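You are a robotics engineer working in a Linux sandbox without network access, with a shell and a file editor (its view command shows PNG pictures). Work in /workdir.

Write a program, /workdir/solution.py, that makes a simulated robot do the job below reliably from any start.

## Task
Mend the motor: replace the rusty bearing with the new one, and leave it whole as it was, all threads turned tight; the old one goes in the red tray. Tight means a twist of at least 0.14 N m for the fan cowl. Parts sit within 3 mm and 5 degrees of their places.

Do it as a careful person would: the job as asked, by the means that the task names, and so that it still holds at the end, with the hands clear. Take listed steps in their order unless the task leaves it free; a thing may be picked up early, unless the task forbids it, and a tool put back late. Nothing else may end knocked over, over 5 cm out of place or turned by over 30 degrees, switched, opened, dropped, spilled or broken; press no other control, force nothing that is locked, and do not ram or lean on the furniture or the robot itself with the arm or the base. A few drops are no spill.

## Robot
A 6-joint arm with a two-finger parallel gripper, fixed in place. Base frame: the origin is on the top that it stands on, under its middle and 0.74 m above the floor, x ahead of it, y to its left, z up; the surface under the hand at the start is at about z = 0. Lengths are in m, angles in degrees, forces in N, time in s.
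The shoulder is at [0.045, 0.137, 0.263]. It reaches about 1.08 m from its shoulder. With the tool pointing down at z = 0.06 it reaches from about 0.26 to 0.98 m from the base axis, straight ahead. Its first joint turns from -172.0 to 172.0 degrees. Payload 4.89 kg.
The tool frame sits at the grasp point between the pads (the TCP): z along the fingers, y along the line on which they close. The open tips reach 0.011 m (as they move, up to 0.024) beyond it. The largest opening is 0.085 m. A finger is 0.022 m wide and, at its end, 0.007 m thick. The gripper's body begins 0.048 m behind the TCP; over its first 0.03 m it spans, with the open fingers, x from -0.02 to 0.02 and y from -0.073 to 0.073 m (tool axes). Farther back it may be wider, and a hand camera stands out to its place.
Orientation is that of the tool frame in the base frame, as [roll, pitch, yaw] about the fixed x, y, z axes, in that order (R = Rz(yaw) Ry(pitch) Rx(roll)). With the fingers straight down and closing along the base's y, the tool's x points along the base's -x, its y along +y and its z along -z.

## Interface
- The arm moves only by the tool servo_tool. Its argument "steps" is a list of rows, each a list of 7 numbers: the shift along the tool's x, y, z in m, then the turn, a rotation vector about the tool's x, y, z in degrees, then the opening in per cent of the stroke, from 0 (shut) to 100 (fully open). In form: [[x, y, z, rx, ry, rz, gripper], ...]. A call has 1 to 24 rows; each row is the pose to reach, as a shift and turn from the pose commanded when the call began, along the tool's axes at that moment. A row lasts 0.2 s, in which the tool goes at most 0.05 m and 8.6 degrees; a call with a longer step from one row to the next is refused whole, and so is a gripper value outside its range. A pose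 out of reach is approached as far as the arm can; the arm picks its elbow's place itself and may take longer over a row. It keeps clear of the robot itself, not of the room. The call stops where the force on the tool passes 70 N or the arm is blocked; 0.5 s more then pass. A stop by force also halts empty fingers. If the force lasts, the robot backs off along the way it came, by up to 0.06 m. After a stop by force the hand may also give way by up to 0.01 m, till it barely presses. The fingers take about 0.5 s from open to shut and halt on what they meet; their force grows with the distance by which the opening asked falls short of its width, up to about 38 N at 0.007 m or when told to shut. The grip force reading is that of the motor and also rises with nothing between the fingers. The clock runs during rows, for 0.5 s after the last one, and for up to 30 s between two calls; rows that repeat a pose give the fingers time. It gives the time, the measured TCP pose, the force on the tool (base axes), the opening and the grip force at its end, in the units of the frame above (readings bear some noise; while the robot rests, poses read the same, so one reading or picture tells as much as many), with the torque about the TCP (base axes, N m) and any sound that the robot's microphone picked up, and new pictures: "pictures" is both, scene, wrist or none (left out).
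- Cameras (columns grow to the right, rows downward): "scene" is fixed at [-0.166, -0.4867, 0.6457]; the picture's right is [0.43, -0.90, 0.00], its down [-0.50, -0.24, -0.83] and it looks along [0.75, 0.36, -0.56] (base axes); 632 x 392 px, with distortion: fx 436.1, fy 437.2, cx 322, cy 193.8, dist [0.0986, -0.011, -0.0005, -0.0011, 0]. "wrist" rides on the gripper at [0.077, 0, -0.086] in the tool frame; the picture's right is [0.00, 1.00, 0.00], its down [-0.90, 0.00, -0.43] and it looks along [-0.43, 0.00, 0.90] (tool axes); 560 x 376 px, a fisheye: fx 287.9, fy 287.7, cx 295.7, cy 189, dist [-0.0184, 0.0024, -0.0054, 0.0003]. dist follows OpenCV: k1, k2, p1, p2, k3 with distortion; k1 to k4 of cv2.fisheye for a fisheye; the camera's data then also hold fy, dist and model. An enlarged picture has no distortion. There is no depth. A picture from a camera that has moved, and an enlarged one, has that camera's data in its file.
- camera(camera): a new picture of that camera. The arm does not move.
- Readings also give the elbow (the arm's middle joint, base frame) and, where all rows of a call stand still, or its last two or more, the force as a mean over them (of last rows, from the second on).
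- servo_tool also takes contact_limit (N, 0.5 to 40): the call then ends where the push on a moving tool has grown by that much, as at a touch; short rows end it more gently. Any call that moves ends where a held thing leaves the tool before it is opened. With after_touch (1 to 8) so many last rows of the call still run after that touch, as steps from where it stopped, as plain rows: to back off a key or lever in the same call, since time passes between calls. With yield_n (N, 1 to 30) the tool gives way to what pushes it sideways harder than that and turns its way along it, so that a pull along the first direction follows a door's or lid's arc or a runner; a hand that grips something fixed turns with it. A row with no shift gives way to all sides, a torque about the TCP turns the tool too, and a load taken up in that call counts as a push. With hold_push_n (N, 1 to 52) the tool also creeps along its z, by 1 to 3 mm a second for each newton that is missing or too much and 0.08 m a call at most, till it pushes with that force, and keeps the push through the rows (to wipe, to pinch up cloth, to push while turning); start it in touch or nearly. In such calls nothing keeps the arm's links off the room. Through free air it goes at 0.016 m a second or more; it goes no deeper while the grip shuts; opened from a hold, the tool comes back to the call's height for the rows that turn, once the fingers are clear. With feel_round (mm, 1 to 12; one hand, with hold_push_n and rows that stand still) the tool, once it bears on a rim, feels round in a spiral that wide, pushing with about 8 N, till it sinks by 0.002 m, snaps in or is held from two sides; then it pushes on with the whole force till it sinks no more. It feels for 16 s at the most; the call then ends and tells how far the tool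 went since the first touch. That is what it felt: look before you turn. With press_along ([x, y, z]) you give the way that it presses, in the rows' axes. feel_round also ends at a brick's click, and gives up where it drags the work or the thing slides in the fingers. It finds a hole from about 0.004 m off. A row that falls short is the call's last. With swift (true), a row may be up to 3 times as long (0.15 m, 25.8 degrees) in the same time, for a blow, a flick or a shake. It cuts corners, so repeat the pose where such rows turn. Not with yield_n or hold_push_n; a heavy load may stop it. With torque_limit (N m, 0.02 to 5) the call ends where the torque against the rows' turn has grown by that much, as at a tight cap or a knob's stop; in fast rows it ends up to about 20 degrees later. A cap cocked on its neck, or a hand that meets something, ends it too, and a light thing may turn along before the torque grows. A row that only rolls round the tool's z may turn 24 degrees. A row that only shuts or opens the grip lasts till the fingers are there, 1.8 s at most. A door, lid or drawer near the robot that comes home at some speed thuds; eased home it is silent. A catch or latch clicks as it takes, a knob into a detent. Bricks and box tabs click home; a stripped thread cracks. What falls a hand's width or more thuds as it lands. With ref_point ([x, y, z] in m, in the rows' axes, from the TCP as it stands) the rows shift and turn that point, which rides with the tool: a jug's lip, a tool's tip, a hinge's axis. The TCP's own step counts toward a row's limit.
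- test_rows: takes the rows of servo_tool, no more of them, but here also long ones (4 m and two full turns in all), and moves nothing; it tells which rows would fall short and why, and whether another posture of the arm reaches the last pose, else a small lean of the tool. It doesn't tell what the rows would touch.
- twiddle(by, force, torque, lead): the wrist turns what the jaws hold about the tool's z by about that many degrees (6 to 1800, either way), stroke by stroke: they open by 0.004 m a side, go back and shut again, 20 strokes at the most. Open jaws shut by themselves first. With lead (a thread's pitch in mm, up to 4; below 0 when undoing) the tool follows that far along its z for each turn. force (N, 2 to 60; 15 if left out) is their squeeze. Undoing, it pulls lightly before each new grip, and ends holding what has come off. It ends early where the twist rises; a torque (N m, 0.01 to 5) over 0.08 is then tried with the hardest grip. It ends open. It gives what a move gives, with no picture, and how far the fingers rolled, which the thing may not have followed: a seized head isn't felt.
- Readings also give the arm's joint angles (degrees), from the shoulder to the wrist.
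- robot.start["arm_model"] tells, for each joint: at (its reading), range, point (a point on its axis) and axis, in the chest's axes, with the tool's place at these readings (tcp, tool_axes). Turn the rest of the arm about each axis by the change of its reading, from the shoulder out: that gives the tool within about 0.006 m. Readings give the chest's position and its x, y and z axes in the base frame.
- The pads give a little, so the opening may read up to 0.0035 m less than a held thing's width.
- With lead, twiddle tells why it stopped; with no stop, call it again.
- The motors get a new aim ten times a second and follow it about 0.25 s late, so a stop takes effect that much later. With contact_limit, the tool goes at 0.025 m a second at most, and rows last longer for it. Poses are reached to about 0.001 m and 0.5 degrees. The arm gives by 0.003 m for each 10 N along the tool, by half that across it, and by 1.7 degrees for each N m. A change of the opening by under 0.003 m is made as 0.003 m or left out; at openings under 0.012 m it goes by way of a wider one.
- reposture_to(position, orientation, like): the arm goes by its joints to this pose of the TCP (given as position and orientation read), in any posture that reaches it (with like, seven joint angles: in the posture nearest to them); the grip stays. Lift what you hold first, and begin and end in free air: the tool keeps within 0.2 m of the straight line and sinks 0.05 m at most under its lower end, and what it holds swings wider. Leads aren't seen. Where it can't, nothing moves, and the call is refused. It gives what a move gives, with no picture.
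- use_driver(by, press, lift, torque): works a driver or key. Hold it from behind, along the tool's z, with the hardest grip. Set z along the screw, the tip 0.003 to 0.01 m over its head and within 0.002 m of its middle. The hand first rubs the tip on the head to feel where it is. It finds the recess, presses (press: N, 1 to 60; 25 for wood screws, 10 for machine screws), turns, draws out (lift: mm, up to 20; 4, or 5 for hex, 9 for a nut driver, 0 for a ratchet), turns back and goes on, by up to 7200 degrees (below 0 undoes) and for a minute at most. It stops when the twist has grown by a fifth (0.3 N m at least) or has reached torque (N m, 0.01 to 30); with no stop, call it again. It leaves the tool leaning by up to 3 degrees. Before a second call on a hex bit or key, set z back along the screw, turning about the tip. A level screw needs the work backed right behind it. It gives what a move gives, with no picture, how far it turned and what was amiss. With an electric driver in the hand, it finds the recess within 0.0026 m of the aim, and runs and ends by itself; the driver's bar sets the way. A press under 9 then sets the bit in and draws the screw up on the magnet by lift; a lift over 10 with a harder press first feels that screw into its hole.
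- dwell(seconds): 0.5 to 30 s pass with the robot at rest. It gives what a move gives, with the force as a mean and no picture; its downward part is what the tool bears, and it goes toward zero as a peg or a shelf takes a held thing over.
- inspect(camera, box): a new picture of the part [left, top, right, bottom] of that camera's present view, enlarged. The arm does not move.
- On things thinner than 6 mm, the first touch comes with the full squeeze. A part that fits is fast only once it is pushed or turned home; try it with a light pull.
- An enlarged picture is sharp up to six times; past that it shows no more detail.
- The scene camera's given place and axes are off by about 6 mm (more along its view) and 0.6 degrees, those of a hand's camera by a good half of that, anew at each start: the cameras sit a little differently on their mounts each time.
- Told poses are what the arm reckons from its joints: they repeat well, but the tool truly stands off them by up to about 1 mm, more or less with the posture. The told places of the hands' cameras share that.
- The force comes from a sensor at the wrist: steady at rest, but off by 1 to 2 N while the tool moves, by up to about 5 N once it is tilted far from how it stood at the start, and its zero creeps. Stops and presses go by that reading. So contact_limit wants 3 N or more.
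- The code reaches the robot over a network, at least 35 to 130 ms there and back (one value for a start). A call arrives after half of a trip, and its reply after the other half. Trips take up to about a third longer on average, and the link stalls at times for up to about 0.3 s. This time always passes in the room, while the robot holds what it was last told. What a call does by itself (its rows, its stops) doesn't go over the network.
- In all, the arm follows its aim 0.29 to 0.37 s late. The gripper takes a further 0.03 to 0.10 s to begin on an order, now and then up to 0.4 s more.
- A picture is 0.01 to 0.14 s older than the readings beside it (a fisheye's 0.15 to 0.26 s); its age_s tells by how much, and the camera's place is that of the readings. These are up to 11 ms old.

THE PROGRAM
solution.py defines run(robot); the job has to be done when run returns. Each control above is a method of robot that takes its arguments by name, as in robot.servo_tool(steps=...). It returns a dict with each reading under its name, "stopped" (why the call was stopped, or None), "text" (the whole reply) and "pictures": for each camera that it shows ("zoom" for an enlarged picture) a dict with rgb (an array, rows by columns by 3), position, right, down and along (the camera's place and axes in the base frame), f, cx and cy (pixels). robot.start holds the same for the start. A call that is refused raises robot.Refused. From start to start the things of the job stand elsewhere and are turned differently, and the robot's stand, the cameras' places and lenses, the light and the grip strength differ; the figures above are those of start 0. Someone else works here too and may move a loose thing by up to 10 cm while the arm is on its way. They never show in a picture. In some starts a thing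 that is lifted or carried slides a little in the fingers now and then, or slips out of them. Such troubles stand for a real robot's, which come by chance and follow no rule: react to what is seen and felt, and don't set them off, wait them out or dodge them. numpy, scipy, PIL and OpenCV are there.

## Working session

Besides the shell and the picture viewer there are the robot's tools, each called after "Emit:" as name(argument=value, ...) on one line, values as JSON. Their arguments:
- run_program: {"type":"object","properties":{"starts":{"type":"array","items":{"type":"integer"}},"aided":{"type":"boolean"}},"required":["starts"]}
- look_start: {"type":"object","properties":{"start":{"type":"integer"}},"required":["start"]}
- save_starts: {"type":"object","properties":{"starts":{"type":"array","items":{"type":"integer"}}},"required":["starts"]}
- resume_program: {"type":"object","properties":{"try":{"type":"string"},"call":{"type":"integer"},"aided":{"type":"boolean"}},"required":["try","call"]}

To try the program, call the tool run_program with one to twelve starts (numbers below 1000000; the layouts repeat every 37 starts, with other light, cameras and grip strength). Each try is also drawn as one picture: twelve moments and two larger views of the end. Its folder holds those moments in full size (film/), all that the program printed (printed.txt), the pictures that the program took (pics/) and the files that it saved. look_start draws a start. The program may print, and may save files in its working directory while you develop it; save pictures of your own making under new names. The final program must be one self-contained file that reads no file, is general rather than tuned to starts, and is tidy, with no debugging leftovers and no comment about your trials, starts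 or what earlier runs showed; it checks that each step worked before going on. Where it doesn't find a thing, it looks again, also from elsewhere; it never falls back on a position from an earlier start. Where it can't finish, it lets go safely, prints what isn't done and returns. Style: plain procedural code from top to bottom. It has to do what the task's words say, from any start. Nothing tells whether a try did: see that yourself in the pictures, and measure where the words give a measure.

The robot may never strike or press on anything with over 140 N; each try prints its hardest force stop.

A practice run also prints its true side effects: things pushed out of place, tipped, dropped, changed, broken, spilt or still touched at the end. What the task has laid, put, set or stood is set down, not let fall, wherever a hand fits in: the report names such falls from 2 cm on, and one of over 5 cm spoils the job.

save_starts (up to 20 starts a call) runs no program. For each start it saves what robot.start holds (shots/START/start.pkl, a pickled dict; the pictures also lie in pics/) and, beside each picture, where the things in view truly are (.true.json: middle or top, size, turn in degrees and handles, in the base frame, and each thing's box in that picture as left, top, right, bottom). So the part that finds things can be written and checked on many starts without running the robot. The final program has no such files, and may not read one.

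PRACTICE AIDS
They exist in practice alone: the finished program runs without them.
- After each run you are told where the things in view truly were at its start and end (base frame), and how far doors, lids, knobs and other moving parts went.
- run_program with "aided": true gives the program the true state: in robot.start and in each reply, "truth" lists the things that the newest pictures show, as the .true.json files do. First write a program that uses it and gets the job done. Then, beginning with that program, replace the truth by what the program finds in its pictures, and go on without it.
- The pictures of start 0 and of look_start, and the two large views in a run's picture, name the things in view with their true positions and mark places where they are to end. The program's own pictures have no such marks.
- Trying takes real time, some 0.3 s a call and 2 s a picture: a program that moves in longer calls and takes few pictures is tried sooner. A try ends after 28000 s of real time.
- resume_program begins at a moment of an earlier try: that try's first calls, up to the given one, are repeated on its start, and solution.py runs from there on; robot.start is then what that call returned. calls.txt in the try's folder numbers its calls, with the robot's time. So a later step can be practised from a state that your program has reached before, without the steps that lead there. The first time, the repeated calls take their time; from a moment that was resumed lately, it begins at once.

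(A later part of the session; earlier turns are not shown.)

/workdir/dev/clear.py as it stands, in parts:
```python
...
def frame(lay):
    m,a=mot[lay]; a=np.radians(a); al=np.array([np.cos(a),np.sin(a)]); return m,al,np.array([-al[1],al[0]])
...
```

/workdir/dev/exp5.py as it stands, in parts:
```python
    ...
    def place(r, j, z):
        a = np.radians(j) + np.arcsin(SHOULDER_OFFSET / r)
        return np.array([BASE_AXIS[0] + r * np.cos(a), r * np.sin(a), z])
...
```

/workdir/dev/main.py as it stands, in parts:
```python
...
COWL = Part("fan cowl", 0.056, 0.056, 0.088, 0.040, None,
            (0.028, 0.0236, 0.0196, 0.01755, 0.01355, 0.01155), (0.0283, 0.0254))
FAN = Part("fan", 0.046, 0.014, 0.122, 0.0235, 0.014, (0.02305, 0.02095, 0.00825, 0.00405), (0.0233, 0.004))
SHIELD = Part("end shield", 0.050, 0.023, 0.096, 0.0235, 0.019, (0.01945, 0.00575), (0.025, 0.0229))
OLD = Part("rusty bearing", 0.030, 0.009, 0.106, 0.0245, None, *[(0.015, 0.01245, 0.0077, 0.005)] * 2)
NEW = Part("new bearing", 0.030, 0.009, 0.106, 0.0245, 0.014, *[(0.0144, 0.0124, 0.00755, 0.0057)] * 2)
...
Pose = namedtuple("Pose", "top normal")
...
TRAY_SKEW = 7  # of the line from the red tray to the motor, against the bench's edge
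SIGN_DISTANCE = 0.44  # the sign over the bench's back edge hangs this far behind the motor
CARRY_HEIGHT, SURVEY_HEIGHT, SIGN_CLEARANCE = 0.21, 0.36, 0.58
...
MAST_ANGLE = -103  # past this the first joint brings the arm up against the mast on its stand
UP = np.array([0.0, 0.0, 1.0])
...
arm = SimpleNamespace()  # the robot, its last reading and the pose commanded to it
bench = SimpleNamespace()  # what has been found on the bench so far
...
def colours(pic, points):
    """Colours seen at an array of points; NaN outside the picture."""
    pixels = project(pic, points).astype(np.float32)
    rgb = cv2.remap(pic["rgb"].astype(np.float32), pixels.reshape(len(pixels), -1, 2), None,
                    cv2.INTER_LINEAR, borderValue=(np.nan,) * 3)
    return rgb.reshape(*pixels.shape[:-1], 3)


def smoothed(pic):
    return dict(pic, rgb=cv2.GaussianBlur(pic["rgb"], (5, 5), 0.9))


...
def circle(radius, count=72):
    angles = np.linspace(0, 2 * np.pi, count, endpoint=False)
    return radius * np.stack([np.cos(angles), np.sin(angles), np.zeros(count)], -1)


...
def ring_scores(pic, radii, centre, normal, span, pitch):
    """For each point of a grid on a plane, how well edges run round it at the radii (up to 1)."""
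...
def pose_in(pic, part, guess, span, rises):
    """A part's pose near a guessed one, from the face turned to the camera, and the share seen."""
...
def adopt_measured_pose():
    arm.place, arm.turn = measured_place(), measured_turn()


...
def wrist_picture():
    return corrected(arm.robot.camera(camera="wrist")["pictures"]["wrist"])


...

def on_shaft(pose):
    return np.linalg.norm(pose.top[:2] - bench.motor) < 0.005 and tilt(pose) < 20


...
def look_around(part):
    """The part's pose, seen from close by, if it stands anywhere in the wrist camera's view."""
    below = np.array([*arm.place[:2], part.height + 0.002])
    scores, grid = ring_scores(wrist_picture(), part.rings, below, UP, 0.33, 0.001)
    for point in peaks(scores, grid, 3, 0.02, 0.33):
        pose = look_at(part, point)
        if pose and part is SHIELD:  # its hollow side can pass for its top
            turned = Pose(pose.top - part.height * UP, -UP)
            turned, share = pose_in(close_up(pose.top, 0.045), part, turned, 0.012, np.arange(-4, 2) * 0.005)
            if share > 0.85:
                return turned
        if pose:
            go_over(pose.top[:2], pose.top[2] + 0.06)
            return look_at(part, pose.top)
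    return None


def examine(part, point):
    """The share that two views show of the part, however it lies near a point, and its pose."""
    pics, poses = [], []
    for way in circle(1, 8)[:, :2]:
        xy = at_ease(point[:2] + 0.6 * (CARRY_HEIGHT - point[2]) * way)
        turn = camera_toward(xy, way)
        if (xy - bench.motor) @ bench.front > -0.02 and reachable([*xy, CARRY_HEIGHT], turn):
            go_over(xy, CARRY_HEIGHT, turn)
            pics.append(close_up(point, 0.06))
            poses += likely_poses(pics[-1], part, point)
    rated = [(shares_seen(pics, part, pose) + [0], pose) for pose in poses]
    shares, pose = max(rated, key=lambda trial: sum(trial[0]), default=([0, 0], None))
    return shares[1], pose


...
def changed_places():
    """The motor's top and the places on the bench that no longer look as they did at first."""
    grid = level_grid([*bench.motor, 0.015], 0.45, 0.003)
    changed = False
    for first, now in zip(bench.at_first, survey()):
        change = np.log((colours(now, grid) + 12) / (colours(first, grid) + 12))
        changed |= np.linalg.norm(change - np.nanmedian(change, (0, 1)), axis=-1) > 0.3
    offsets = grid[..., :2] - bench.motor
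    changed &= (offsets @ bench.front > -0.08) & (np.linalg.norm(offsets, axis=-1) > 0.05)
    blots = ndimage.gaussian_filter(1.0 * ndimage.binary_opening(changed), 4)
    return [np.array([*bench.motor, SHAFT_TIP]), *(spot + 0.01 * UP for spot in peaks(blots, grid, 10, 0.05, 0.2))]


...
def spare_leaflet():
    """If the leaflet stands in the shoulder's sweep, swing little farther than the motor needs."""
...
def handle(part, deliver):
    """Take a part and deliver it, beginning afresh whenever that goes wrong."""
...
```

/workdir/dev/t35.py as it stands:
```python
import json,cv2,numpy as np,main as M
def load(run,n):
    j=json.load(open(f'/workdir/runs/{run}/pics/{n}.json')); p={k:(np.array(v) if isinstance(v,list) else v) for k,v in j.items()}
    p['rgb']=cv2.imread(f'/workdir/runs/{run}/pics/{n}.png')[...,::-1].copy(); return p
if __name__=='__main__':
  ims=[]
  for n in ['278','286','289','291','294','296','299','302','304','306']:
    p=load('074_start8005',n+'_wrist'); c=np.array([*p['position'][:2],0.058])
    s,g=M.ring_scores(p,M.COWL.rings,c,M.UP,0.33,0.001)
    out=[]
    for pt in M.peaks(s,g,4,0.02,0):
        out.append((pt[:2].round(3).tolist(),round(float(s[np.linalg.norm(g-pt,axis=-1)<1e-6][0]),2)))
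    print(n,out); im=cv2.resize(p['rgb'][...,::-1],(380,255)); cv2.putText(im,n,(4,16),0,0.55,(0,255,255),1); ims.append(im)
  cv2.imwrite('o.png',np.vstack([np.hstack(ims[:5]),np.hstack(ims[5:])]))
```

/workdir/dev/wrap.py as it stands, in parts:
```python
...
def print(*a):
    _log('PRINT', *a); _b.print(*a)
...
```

View /workdir/dev/o.png

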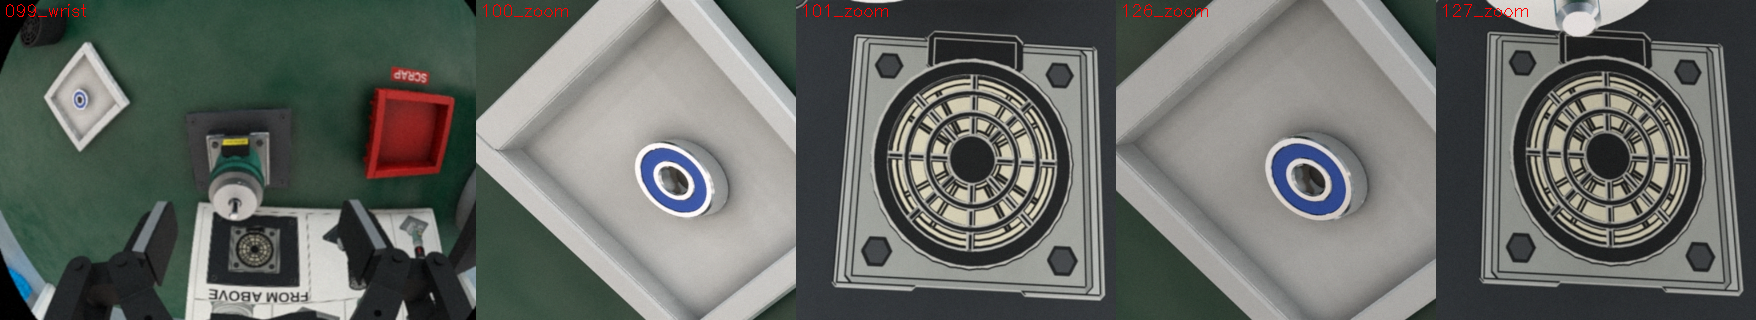

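```bash
cd /workdir/dev; cat > t38.py <<'EOF'
import re,glob,pickle,numpy as np,main as M
from t35 import load
from scipy.spatial.transform import Rotation as R
hub=[]; behind=[]
for f in sorted(glob.glob('/workdir/runs/0[4-7]*_*/log.txt')):
    n=None
    for l in open(f):
        m=re.match(r'(\d+) .* inspect',l)
        if m: n=int(m[1])
        m=re.match(r'\s+face fan \[(.*?)\] share (\S+) tilt (\S+) OK',l)
        if m and n:
            try: p=pickle.load(open(f.replace('log.txt',f'{n:03d}.pkl'),'rb'))
            except FileNotFoundError: continue
            p=dict(p,position=p['position']+R.from_euler('xyz',p['ori'],degrees=True).apply(p['err']))
            top=np.array(m[1].split(),float)
            hub.append((float(np.nanmedian(M.colours(p,top+M.circle(0.006,144))[:,1])),float(m[2]),f.split('/')[-2],n))
hub.sort(); print(len(hub),hub[:8]); print(np.percentile([h[0] for h in hub],[1,10,50]),np.percentile([h[1] for h in hub],[1,5,10,50]))
for n,top in (('101_zoom',[0.53,0.064,0.02]),('117_zoom',[0.53,0.071,0.015]),('172_zoom',[0.546,0.139,0.01])):
    print(n,np.nanmedian(M.colours(load('078_start8020',n),np.array(top)+M.circle(0.006,144))[:,1]))
EOF
python t38.py
```

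```text
604 [(88.9912109375, 0.57, '073_start124', 238), (104.1650390625, 0.82, '044_start119', 227), (122.0498046875, 0.79, '045_start114', 231), (122.60986328125, 0.83, '046_start114', 242), (124.140625, 0.75, '044_start119', 58), (125.515625, 0.79, '049_start60', 230), (125.56884765625, 0.79, '044_start114', 229), (125.98828125, 0.77, '065_start114', 235)]
[125.58143066 151.88056641 218.39355469] [0.67 0.74 0.76 0.81]
101_zoom 69.53662
117_zoom 118.60742
172_zoom 29.523438
```

```bash
cd /workdir; grep -n -A12 "^238 " runs/073_start124/log.txt | cut -c1-200; python - <<'EOF'
import re,glob,numpy as np,sys
sys.path.insert(0,'/workdir/dev')
import clear as C
out=[]
for f in sorted(glob.glob('/workdir/runs/0[2-7]*_*/log.txt')):
    k=int(f.split('start')[1].split('/')[0]); m0,al,bk=C.frame(k%37); seen=set()
    for l in open(f):
        m=re.match(r'\s+true (fan cowl|motor fan|rear end shield|rusty bearing|new bearing) \[(.*?)\] tilt (\S+)',l)
        if m:
            p=np.array(m[2].split(','),float); b=(p[:2]-m0)@bk
            if b>0.03 and p[2]<0.05 and (m[1],round(b,2)) not in seen: seen.add((m[1],round(b,2))); out.append((round(b,3),m[1],f.split('/')[-2],m[3]))
for o in sorted(out,reverse=True):
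    if o[1]!='new bearing': print(o)
print(max(o for o in out if o[1]=='new bearing'))
print(sum(open(f).read().count('slipped') for f in glob.glob('/workdir/runs/0[2-7]*_*/printed.txt')),'slips')
EOF
```

```text
330:238 look_at>look_at>close_up inspect
331-      face fan [ 0.3287 -0.399   0.0114] share 0.57 tilt 0.4 OK
332-239 search_bench>look_around>go_over t=522.1 p=[0.3281, -0.3988, 0.2098] o=[-180.0, -0.1, -101.9] F=[-1.0, -1.2, 0.4] Mz=-0.01 w=0.0853 j6=-150.3 j1=-72.2 j2=6.3 
333-240 search_bench>look_around>go_over t=528.8 p=[0.3286, -0.3992, 0.0713] o=[-180.0, -0.1, -101.9] F=[-0.8, -1.8, 0.7] Mz=0.01 w=0.0853 j6=-150.3 j1=-72.2 j2=23.2 
334-241 look_at>look_at>close_up inspect
335-      face fan [ 0.3384 -0.4102  0.0096] share 0 tilt 4.5 NONE
336-242 turn_round>go_over>rise t=531.4 p=[0.3284, -0.3987, 0.2098] o=[-180.0, -0.1, -101.9] F=[0.2, -1.2, -0.2] Mz=-0.03 w=0.0853 j6=-150.3 j1=-72.2 j2=6.3 
337-243 viewpoints>turn_round>go_over t=534.1 p=[0.4994, -0.2144, 0.3601] o=[-180.0, -0.1, -101.9] F=[-1.5, -1.3, 0.8] Mz=-0.03 w=0.0853 j6=-120.0 j1=-41.9 j2=-1.7 
338-244 search_bench>look_around>wrist_picture camera
339-245 look_at>look_at>close_up inspect
340-      face fan [ 0.5779 -0.3986  0.0136] share 0 tilt 1.4 NONE
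341-246 look_at>look_at>close_up inspect
342-      face fan [0.6882 0.033  0.0061] share 0.5 tilt 7.4 NONE
(np.float64(0.097), 'new bearing', '073_start60', '0')
82 slips
```

```bash
cd /workdir/dev; python - <<'EOF'
s=open('main.py').read()
def rep(a,b):
    global s
    assert s.count(a)==1,(s.count(a),a)
    s=s.replace(a,b)
rep('''SIGN_DISTANCE = 0.44''','''LEAFLET_DISTANCE = 0.08  # from here on behind the motor may stand the leaflet, with drawings of the parts
SIGN_DISTANCE = 0.44''')
rep('''def on_shaft(pose):''','''def behind_motor(points):
    """How far points lie behind the motor, as seen from the bench's front edge."""
    return (bench.motor - points[..., :2]) @ bench.front


def on_shaft(pose):''')
rep('''    scores, grid = ring_scores(wrist_picture(), part.rings, below, UP, 0.33, 0.001)
''','''    scores, grid = ring_scores(wrist_picture(), part.rings, below, UP, 0.33, 0.001)
    scores *= behind_motor(grid) < LEAFLET_DISTANCE + (0.12 if part is NEW else 0)  # spares may lie beside it
''')
rep('if (xy - bench.motor) @ bench.front > -0.02 and reachable','if behind_motor(xy) < 0.02 and reachable')
rep('''    offsets = grid[..., :2] - bench.motor
    changed &= (offsets @ bench.front > -0.08) & (np.linalg.norm(offsets, axis=-1) > 0.05)
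''','''    changed &= behind_motor(grid) < LEAFLET_DISTANCE
    changed &= np.linalg.norm(grid[..., :2] - bench.motor, axis=-1) > 0.05
''')
open('main.py','w').write(s)
EOF
cp main.py main_v11.py; diff main_v10.py main.py; cd ..; cat dev/main.py > solution.py; cat >> solution.py <<'EOF'


def run(robot):
    import json
    robot.start["pictures"] = robot.camera(camera="wrist")["pictures"]
    vars(arm).update(robot=robot, reading=robot.start, opening=100.0, held=None, snapped=False,
                     camera_error=np.zeros(3), least_angle=MAST_ANGLE)
    adopt_measured_pose()
    bench.motor = np.array([0.55, -0.115]); bench.along = np.array([1.0, 0]); bench.front = np.array([0, -1.0])
    bench.tray = np.array([0.31, -0.14])
    import base64, pickle, zlib
    bench.at_first, arm.camera_error = pickle.loads(zlib.decompress(base64.b64decode(BLOB)))
    spare_leaflet()
    bench.seen = dict.fromkeys((COWL, FAN, SHIELD, OLD, NEW), bench.motor)
    bench.seen[NEW] = np.array([0.771, -0.209]); bench.seen[COWL] = np.array([0.82, -0.331]); bench.seen[FAN] = arm.place[:2]
    handle(FAN, park)
    print("fan parked", bench.seen[FAN])
    raise RuntimeError("experiment")
EOF
cd dev; python - <<'EOF'
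import base64,pickle,zlib,numpy as np,main as M
from t35 import load
from scipy.spatial.transform import Rotation as R
def turn_of(p):
    A=np.array([p['right'],p['down'],p['along']]).T; B=np.array([[0,1,0],[-0.9,0,-0.43],[-0.43,0,0.9]]).T
    return R.from_matrix(A@np.linalg.inv(B))
bl,tp=[],[]
for n in ('011_zoom','015_zoom','017_zoom'):
    p=load('078_start8020',n); pose,sh=M.pose_in(p,M.COWL,M.Pose(np.array([0.55,-0.115,M.COWL_TOP]),M.UP),0.016,(-0.008,-0.004,0,0.004,0.008)); print(pose.top,sh)
    tp.append(pose.top-M.COWL_TOP*M.UP)
for n in ('025_wrist','022_wrist','020_wrist'):
    bl.append(np.hstack([-turn_of(load('078_start8020',n)).as_matrix(),np.eye(3)[:,:2]]))
best=min((np.linalg.lstsq(np.vstack(b),np.concatenate(tp),rcond=None) for b in (bl,bl[::-1])),key=lambda r:r[1][0]); ans=best[0]; print(ans,best[1])
pics=[]
for n in ('020_wrist','022_wrist','025_wrist'):
    p=load('078_start8020',n); p['position']=p['position']+turn_of(p).apply(ans[:3]); pics.append(M.smoothed(p))
open('/workdir/solution.py','a').write('\n\nBLOB = %r\n'%base64.b64encode(zlib.compress(pickle.dumps((pics,ans[:3])))))
EOF
```

```text
35a36
> LEAFLET_DISTANCE = 0.08  # from here on behind the motor may stand the leaflet, with drawings of the parts
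487a489,493
> def behind_motor(points):
>     """How far points lie behind the motor, as seen from the bench's front edge."""
>     return (bench.motor - points[..., :2]) @ bench.front
> 
> 
509a516
>     scores *= behind_motor(grid) < LEAFLET_DISTANCE + (0.12 if part is NEW else 0)  # spares may lie beside it
529c536
<         if (xy - bench.motor) @ bench.front > -0.02 and reachable([*xy, CARRY_HEIGHT], turn):
---
>         if behind_motor(xy) < 0.02 and reachable([*xy, CARRY_HEIGHT], turn):
574,575c581,582
<     offsets = grid[..., :2] - bench.motor
<     changed &= (offsets @ bench.front > -0.08) & (np.linalg.norm(offsets, axis=-1) > 0.05)
---
>     changed &= behind_motor(grid) < LEAFLET_DISTANCE
>     changed &= np.linalg.norm(grid[..., :2] - bench.motor, axis=-1) > 0.05
[ 0.55206097 -0.11779165  0.14521625] 0.8101851851851852
[ 0.55184289 -0.11179073  0.14509983] 0.8171296296296297
[ 0.54639544 -0.11484141  0.1451459 ] 0.8379629629629629
[ 9.14469261e-06 -3.58340283e-03  1.16025892e-03  5.50097080e-01
 -1.14817064e-01] [5.50649618e-08]
```

Emit:
resume_program(try="078_start8020", call=73)

```text
start 8020: the program crashed; ended at 823 s after 221 calls; force stops 0; side effects: none; picture: runs/079_start8020/film.png
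truly, at the start (base frame, m): new bearing middle [0.771, -0.209, 0.009], turned 30.0 degrees; motor fan middle [0.55, -0.115, 0.129], turned 0.0 degrees; fan cowl middle [0.55, -0.115, 0.116], turned 0.0 degrees; red tray top [0.31, -0.14, 0.004], turned 0.0 degrees; leaflet middle [0.418, 0.083, 0.133], turned -7.0 degrees; white spares tray middle [0.771, -0.209, 0.007], turned 30.0 degrees
truly, at the end (base frame, m): new bearing middle [0.771, -0.209, 0.009], turned 30.0 degrees; rear end shield middle [0.55, -0.115, 0.108], turned 0.0 degrees; motor fan middle [0.658, -0.306, 0.007], turned 131.0 degrees; fan cowl middle [0.82, -0.331, 0.028], turned 1.0 degrees; red tray top [0.31, -0.14, 0.004], turned 0.0 degrees; white spares tray middle [0.771, -0.209, 0.007], turned 30.0 degrees; red tray middle [0.31, -0.14, 0.015], turned 0.0 degrees; leaflet middle [0.421, 0.084, 0.133], turned -7.0 degrees
fan: it had to be stood up first
fan parked [ 0.658 -0.305]
Traceback (most recent call last):
  File "solution.py", line 1069, in run
    raise RuntimeError("experiment")
RuntimeError: experiment
```

```bash
cd /workdir; cp dev/main.py solution.py
```

```text
(no output)
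```

```bash
cd /workdir && cmp dev/main.py solution.py && echo same && cmp dev/main.py dev/main_v11.py && echo v11 && wc -l solution.py && ls
```

```text
same
v11
1051 solution.py
__pycache__
dev
pics
runs
shots
solution.py
start0
```

```bash
cd /workdir && sed -n 1,400p solution.py
```

```text
"""Replace the rusty rear bearing of a small upright motor.

The cowl is unscrewed, the fan, the end shield and the old bearing are pulled off the shaft, and
the motor is built up again round the new bearing. Every part is found by the concentric rings on
its upper face. A part that has slipped or been moved is looked for, stood up if it has toppled,
and taken afresh. Lengths are in m, angles in degrees, forces in N, twists in N m.
"""
from collections import namedtuple
from itertools import product
from types import SimpleNamespace

import cv2
import numpy as np
from scipy import ndimage
from scipy.optimize import least_squares
from scipy.spatial.transform import Rotation

# seat: height of the part's underside on the motor; reach: TCP above that underside in a grip;
# press_gap: opening to press it home with; rings, under: radii of the edges on its two faces.
Part = namedtuple("Part", "name width height seat reach press_gap rings under")
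COWL = Part("fan cowl", 0.056, 0.056, 0.088, 0.040, None,
            (0.028, 0.0236, 0.0196, 0.01755, 0.01355, 0.01155), (0.0283, 0.0254))
FAN = Part("fan", 0.046, 0.014, 0.122, 0.0235, 0.014, (0.02305, 0.02095, 0.00825, 0.00405), (0.0233, 0.004))
SHIELD = Part("end shield", 0.050, 0.023, 0.096, 0.0235, 0.019, (0.01945, 0.00575), (0.025, 0.0229))
OLD = Part("rusty bearing", 0.030, 0.009, 0.106, 0.0245, None, *[(0.015, 0.01245, 0.0077, 0.005)] * 2)
NEW = Part("new bearing", 0.030, 0.009, 0.106, 0.0245, 0.014, *[(0.0144, 0.0124, 0.00755, 0.0057)] * 2)

# top: middle of a part's upper face; normal: the way in which that face looks.
Pose = namedtuple("Pose", "top normal")

SHAFT_TIP = 0.138
COWL_TOP = COWL.seat + COWL.height
COWL_TWIST = 0.25
TRAY_FLOOR = 0.004
TRAY_SKEW = 7  # of the line from the red tray to the motor, against the bench's edge
LEAFLET_DISTANCE = 0.08  # from here on behind the motor may stand the leaflet, with drawings of the parts
SIGN_DISTANCE = 0.44  # the sign over the bench's back edge hangs this far behind the motor
CARRY_HEIGHT, SURVEY_HEIGHT, SIGN_CLEARANCE = 0.21, 0.36, 0.58

STROKE = 0.085
FINGERTIP = 0.0242  # the nearly shut fingers end this far beyond the TCP
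HAND_LENGTH = 0.24  # from the wrist to the TCP
WRIST_OFFSET = 0.1  # from the forearm's end out to the hand's axis
BASE_AXIS = np.array([0.06, 0.0])
SHOULDER_OFFSET = 0.1335
SHOULDER_SWEEP = 0.2  # how far the upper arm stands out from the base's axis
SIDEWAYS_GIVE = 0.00015  # of the arm, in m for each N
MAST_ANGLE = -103  # past this the first joint brings the arm up against the mast on its stand
UP = np.array([0.0, 0.0, 1.0])
LEAN_CAMERA_UP, LEAN_CAMERA_DOWN = 78, -48  # how far the hand can lean close over the bench
UPRIGHT = 8  # a part that leans less than this is taken as standing
LEAST_SHARE = 0.55  # of a face's rings that have to be seen
TRIES = 8

arm = SimpleNamespace()  # the robot, its last reading and the pose commanded to it
bench = SimpleNamespace()  # what has been found on the bench so far


class Unfinished(Exception):
    """The job cannot go on."""


class Retry(Exception):
    """The part is not where or as it should be and has to be taken afresh."""


class NoRoom(Retry):
    """The hand or the arm cannot get to the part."""


# ---------------------------------------------------------------- pictures

def project(pic, points):
    """Pixels of points of the base frame."""
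    axes = np.array([pic["right"], pic["down"], pic["along"]])
    local = (np.asarray(points, float) - pic["position"]) @ axes.T
    x, y = np.moveaxis(local[..., :2] / np.maximum(local[..., 2:], 1e-6), -1, 0)
    radius = np.maximum(np.hypot(x, y), 1e-9)
    if pic.get("model") == "fisheye":
        angle = np.arctan(radius)
        scale = angle * np.polyval([*pic["dist"][::-1], 1], angle**2) / radius
        u, v = x * scale, y * scale
    else:
        k1, k2, p1, p2, k3 = pic.get("dist", [0] * 5)
        scale = np.polyval([k3, k2, k1, 1], radius**2)
        u = x * scale + 2 * p1 * x * y + p2 * (radius**2 + 2 * x * x)
        v = y * scale + 2 * p2 * x * y + p1 * (radius**2 + 2 * y * y)
    pixels = np.stack([pic["cx"] + pic["f"] * u, pic["cy"] + pic.get("fy", pic["f"]) * v], -1)
    return np.where((radius < 1.6)[..., None], pixels, -9.0)


def colours(pic, points):
    """Colours seen at an array of points; NaN outside the picture."""
    pixels = project(pic, points).astype(np.float32)
    rgb = cv2.remap(pic["rgb"].astype(np.float32), pixels.reshape(len(pixels), -1, 2), None,
                    cv2.INTER_LINEAR, borderValue=(np.nan,) * 3)
    return rgb.reshape(*pixels.shape[:-1], 3)


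def smoothed(pic):
    return dict(pic, rgb=cv2.GaussianBlur(pic["rgb"], (5, 5), 0.9))


def is_green(rgb):
    red, green, blue = np.moveaxis(rgb, -1, 0)
    return (green**2 > 1.25 * (red + 2) * (blue + 2)) & (green > 0.93 * np.maximum(red, blue))


def is_red(rgb):
    red, green, blue = np.moveaxis(rgb, -1, 0)
    return (red > 1.7 * np.maximum(green, blue) + 8) & (green < 1.35 * blue + 6)


def bench_brightness(pic):
    return np.median(pic["rgb"][is_green(pic["rgb"].astype(float))][:, 1])


def level_grid(centre, span, pitch):
    ticks = np.arange(-int(span / pitch), int(span / pitch) + 1) * pitch
    x, y = np.meshgrid(ticks, ticks, indexing="ij")
    return np.stack([x, y, np.zeros_like(x)], -1) + centre


def circle(radius, count=72):
    angles = np.linspace(0, 2 * np.pi, count, endpoint=False)
    return radius * np.stack([np.cos(angles), np.sin(angles), np.zeros(count)], -1)


def unit(vector):
    return vector / (np.linalg.norm(vector) + 1e-12)


def angle(first, second):
    return np.degrees(np.arctan2(np.linalg.norm(np.cross(first, second)), first @ second))


def swung(xy, degrees):
    return Rotation.from_euler("z", degrees, degrees=True).as_matrix()[:2, :2] @ xy


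def tipping(start, end):
    """The shortest rotation that takes one direction to another."""
    return Rotation.from_rotvec(angle(start, end) * unit(np.cross(start, end)), degrees=True)


def tilt(pose):
    return angle(pose.normal, UP)


def lies_flat(pose):
    return not 25 < tilt(pose) < 155


def best(scores, grid):
    return scores.max(), grid.reshape(-1, 3)[scores.argmax()]


def peaks(scores, grid, count, apart, least=0):
    """The best points of a scored grid, at some distance from each other."""
    for _ in range(count):
        score, point = best(scores, grid)
        if score > least:
            yield point
        scores = np.where(np.linalg.norm(grid - point, axis=-1) < apart, 0, scores)


def motor_candidates(pic):
    """Places where a black cylinder seems to stand over a dark plate on the green bench."""
    pic = smoothed(pic)
    grid = level_grid(np.zeros(3), 0.85, 0.005)
    toward = (pic["position"] - grid) * [1, 1, 0]
    toward /= np.linalg.norm(toward, axis=-1, keepdims=True) + 1e-9
    across = np.cross(UP, toward)
    level = bench_brightness(pic)

    def sample(offsets):
        return np.stack([colours(pic, grid + a * toward + b * across + z * UP) for a, b, z in offsets])

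    def dark(rgb, limit):
        return ((rgb.max(-1) < limit * level) & ~is_green(rgb)).mean(0)

    cowl = sample([(0, b, z) for b in (-0.02, 0, 0.02) for z in (0.095, 0.115, 0.135)])
    beside = sample([(0, -0.04, 0.12), (0, 0.04, 0.12), (-0.04, 0, COWL_TOP)])
    plate = sample([p + 0.01 * UP for p in circle(0.046, 8) if p[0] > -0.01])
    around = sample([p for p in circle(0.1, 16) if p[0] > -0.01])
    scores = 2 * dark(cowl, 0.75) + 1 - dark(beside, 0.75) + dark(plate, 1.3) + is_green(around).mean(0)
    in_reach = np.abs(np.linalg.norm(grid, axis=-1) - 0.58) < 0.27
    return [point[:2] for point in peaks(ndimage.gaussian_filter(scores, 1) * in_reach, grid, 3, 0.08)]


def red_tray(pic, near, span):
    """Middle of the largest broad red patch, or None."""
    grid = level_grid([*near, 0.02], span, 0.002)
    red = ndimage.binary_fill_holes(is_red(colours(smoothed(pic), grid)))
    labels, count = ndimage.label(ndimage.binary_opening(red, iterations=10))
    if not count:
        return None
    patch = labels == 1 + np.bincount(labels.ravel())[1:].argmax()
    return grid[patch].mean(0)[:2] if patch.sum() * 0.002**2 > 0.004 else None


def ring_scores(pic, radii, centre, normal, span, pitch):
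    """For each point of a grid on a plane, how well edges run round it at the radii (up to 1)."""
    flat = level_grid(np.zeros(3), span + max(radii), pitch)
    grid = centre + flat @ tipping(UP, normal).as_matrix().T
    view = cv2.GaussianBlur(np.log(colours(pic, grid) + 12), (5, 5), 0.9)
    slope = np.nan_to_num(np.gradient(view, axis=0) + 1j * np.gradient(view, axis=1))
    edges = (slope**2).sum(-1) / ((np.abs(slope) ** 2).sum(-1) + 0.006)
    offsets = level_grid(np.zeros(3), max(radii) + 2 * pitch, pitch) @ [1, 1j, 0]
    bands = [np.clip(1 - np.abs(np.abs(offsets) - radius) / pitch, 0, 1) for radius in radii]
    kernel = np.mean([band / band.sum() for band in bands], 0) * np.exp(2j * np.angle(offsets))
    scores = cv2.filter2D(edges.real, -1, kernel.real) + cv2.filter2D(edges.imag, -1, kernel.imag)
    return np.where(np.abs(flat).max(-1) <= span, scores, 0), grid


def best_rings(pic, radii, centre, normal, span, rises, pitch):
    """Score and middle of the best rings on several parallel planes."""
    trials = [best(*ring_scores(pic, radii, centre + rise * normal, normal, span, pitch)) for rise in rises]
    return max(trials, key=lambda trial: trial[0])


def fit_rings(pic, radii, centre, normal):
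    """Fit concentric circles to the edges near them: centre, normal and share of them seen."""
    spokes = np.tile(circle(1.0), (len(radii), 1))
    sizes = np.repeat(radii, len(spokes) // len(radii))
    first, plane = np.array([*centre, 0, 0]), tipping(UP, normal)

    def lean(values):
        return plane * Rotation.from_rotvec([*values[3:], 0])

    def misfit(values, rays, wanted):
        axis = lean(values).apply(UP)
        hits = pic["position"] + rays * ((values[:3] - pic["position"]) @ axis / (rays @ axis))[:, None]
        prior = (values - first) * [0.02, 0.02, 0.02, 0.002, 0.002]
        return np.r_[np.linalg.norm(hits - values[:3], axis=1) - wanted, prior]

    values = first
    for window in (0.0014, 0.001, 0.0007):
        lengths = sizes[:, None] + np.arange(-window, window, 0.00005)
        lines = values[:3] + lean(values).apply(spokes)[:, None] * lengths[..., None]
        profile = cv2.GaussianBlur(np.log(colours(pic, lines) + 12), (9, 1), 2)
        contrast = np.nan_to_num(np.linalg.norm(profile[:, 8:] - profile[:, :-8], axis=-1))
        edge = contrast.argmax(1)
        sharp = (contrast.max(1) > 0.06) & (edge > 0) & (edge < contrast.shape[1] - 1)
        rays = lines[np.arange(len(lines)), edge + 4][sharp] - pic["position"]
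        fit = least_squares(misfit, values, args=(rays, sizes[sharp]), loss="cauchy", f_scale=0.00015,
                            x_scale=[0.001] * 3 + [0.03] * 2)
        values = fit.x
    return values[:3], lean(values).apply(UP), (np.abs(fit.fun[:-5]) < 0.0003).sum() / len(sizes)


def face_fits(pic, part, upper, centre, normal):
    """Tell apart, by their colour and by the fan's blades, the faces whose rings are alike."""
    inner, outer = (np.nan_to_num(colours(pic, centre + tipping(UP, normal).apply(circle(radius, 144))))
                    for radius in (0.01, 0.016))
    red, green, blue = np.median(inner, 0)
    bladed = np.abs(np.diff(np.log(outer[:, 1] + 12))).mean() > 0.075
    if part in (OLD, NEW):
        return (blue > 1.35 * max(red, green)) == (part is NEW)
    if part is COWL:
        return green < 130
    if part is FAN and upper:
        return bladed
    return not bladed and green > 70 and blue < 1.5 * red and green < 1.3 * red


def pose_in(pic, part, guess, span, rises):
    """A part's pose near a guessed one, from the face turned to the camera, and the share seen."""
    side = np.sign(guess.normal @ (pic["position"] - guess.top))
    radii, depth = (part.rings, 0) if side > 0 else (part.under, part.height)
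    outward = side * guess.normal
    score, centre = best_rings(pic, radii, guess.top - depth * guess.normal, outward, span, rises, 0.0005)
    centre, outward, share = fit_rings(pic, radii, centre, outward)
    if score < 0.3 or not face_fits(pic, part, side > 0, centre, outward):
        share = 0
    return Pose(centre + depth * side * outward, side * outward), share


def above_bench(part, pose):
    """Whether a pose is possible, with no corner of the part sunk into the bench."""
    lowest = pose.top[2] - part.height * max(0, pose.normal[2]) - part.width / 2 * np.hypot(*pose.normal[:2])
    return lowest > -0.006


def likely_poses(pic, part, near):
    """The poses round a point, however tilted, that suit one picture best."""
    sight = unit(pic["position"] - near)
    ways = np.vstack([circle(np.sin(lean), int(1 + 42 * np.sin(lean))) + np.cos(lean) * UP
                      for lean in np.radians([0, 10, 20, 30, 40, 90])])
    for radii, depth, side in ((part.rings, 0, 1), (part.under, part.height, -1)):
        trials = [(*best_rings(pic, radii, near, way, 0.03, np.arange(-4, 5) * 0.009, 0.001), way)
                  for way in ways[ways @ sight > 0.25]]
        for _, centre, way in sorted(trials, key=lambda trial: -trial[0])[:5]:
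            pose, share = pose_in(pic, part, Pose(centre - depth * way, side * way), 0.003, (-0.004, 0, 0.004))
            if share > 0.4 and above_bench(part, pose):
                yield pose


def shares_seen(pics, part, pose):
    """How much of a part in a given pose each picture shows, the best first."""
    fits = [pose_in(pic, part, pose, 0.006, (-0.003, 0, 0.003)) for pic in pics]
    return sorted((share * (angle(seen.normal, pose.normal) < 10) for seen, share in fits), reverse=True)


# ---------------------------------------------------------------- the arm

def call(control, **arguments):
    arm.reading = getattr(arm.robot, control)(**arguments)
    arm.snapped |= "snap" in arm.reading["text"]
    return arm.reading


def measured_place():
    return np.array(arm.reading["position"], float)


def measured_turn():
    return Rotation.from_euler("xyz", arm.reading["orientation"], degrees=True)


def adopt_measured_pose():
    arm.place, arm.turn = measured_place(), measured_turn()


def push():
    """Force with which the hand presses down."""
    return arm.reading["wrist_force"][2]


def first_joint(place):
    """Angle of the first joint with the wrist over a place."""
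    x, y = np.moveaxis(place[..., :2] - BASE_AXIS, -1, 0)
    return np.degrees(np.arctan2(y, x) - np.arcsin(SHOULDER_OFFSET / np.hypot(x, y).clip(SHOULDER_OFFSET)))


def at_ease(xy, nearest=0.36, farthest=0.83):
    """The nearest place at which the arm is neither cramped, stretched out nor swung too far."""
    offset = unit(xy - BASE_AXIS) * np.clip(np.linalg.norm(xy - BASE_AXIS), nearest, farthest)
    return BASE_AXIS + swung(offset, max(0, arm.least_angle - first_joint(BASE_AXIS + offset)))


def pointing_down(place, roll):
    """The fingers straight down at a place, with the last joint at the given angle."""
    return Rotation.from_euler("xyz", [180, 0, 180 + first_joint(place) - roll], degrees=True)


def camera_toward(place, way, limit=170):
    """The fingers straight down, the camera on the given side as far as the last joint allows."""
    roll = first_joint(place) - np.degrees(np.arctan2(-way[1], -way[0]))
    return pointing_down(place, np.clip((roll + 180) % 360 - 180, -limit, limit))


def working_turn(xy):
    """Keep the camera's side of the hand away from the leaflet, or from the motor when beside it."""
    outward = xy - bench.motor
    return camera_toward(xy, outward if 0.02 < np.linalg.norm(outward) < 0.16 else bench.front, 150)


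def leaning(xy, way, lean):
    """The hand leaning back in a direction, the camera on top for a positive lean, else below."""
    return camera_toward(xy, way if lean < 0 else -way) * Rotation.from_euler("y", lean, degrees=True)


def straightened(turn):
    """The nearest way of holding the hand with the fingers straight down."""
    return tipping(turn.apply(UP), -UP) * turn


def path_to(place, turn):
    """Shift and swing to a pose in the tool's axes, rolling the way round that the wrist can."""
    swing = (arm.turn.inv() * turn).as_rotvec(degrees=True)
    roll = arm.reading["joint angles"][-1] + swing[2] + first_joint(place) - first_joint(arm.place)
    if abs(roll) > 180 and abs(swing[2]) > 20:
        swing *= 1 - 360 / np.linalg.norm(swing)
    return arm.turn.inv().apply(place - arm.place), swing


def move(place=None, turn=None, step=0.04, **options):
    """Go straight to a pose and let the arm settle; return whether a touch ended the move."""
    place = arm.place if place is None else np.array(place, float)
    turn = arm.turn if turn is None else turn
    for _ in range(20):
        shift, swing = path_to(place, turn)
        count = int(max(1, np.ceil(np.linalg.norm(shift) / step - 0.01), np.ceil(np.linalg.norm(swing) / 8)))
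        shares = np.minimum(np.arange(1, min(count + 2, 22) + 1) / count, 1)
        rows = [[*(share * shift).tolist(), *(share * swing).tolist(), arm.opening] for share in shares]
        reading = call("servo_tool", steps=rows, **options)
        stop, way, done = reading["stopped"] or "", arm.turn.apply(shift), shares[-1]
        if "measured one" in stop:
            adopt_measured_pose()
        else:
            if stop:
                done = np.clip((measured_place() - arm.place) @ way / (way @ way + 1e-12), 0, 1)
            arm.place = arm.place + done * way
            arm.turn = arm.turn * Rotation.from_rotvec(done * swing, degrees=True)
        if "passed its limit" in stop or "blocked" in stop:
            adopt_measured_pose()
            raise Unfinished("the arm has run into something")
        if "out of reach" in reading["text"]:
            adopt_measured_pose()
```

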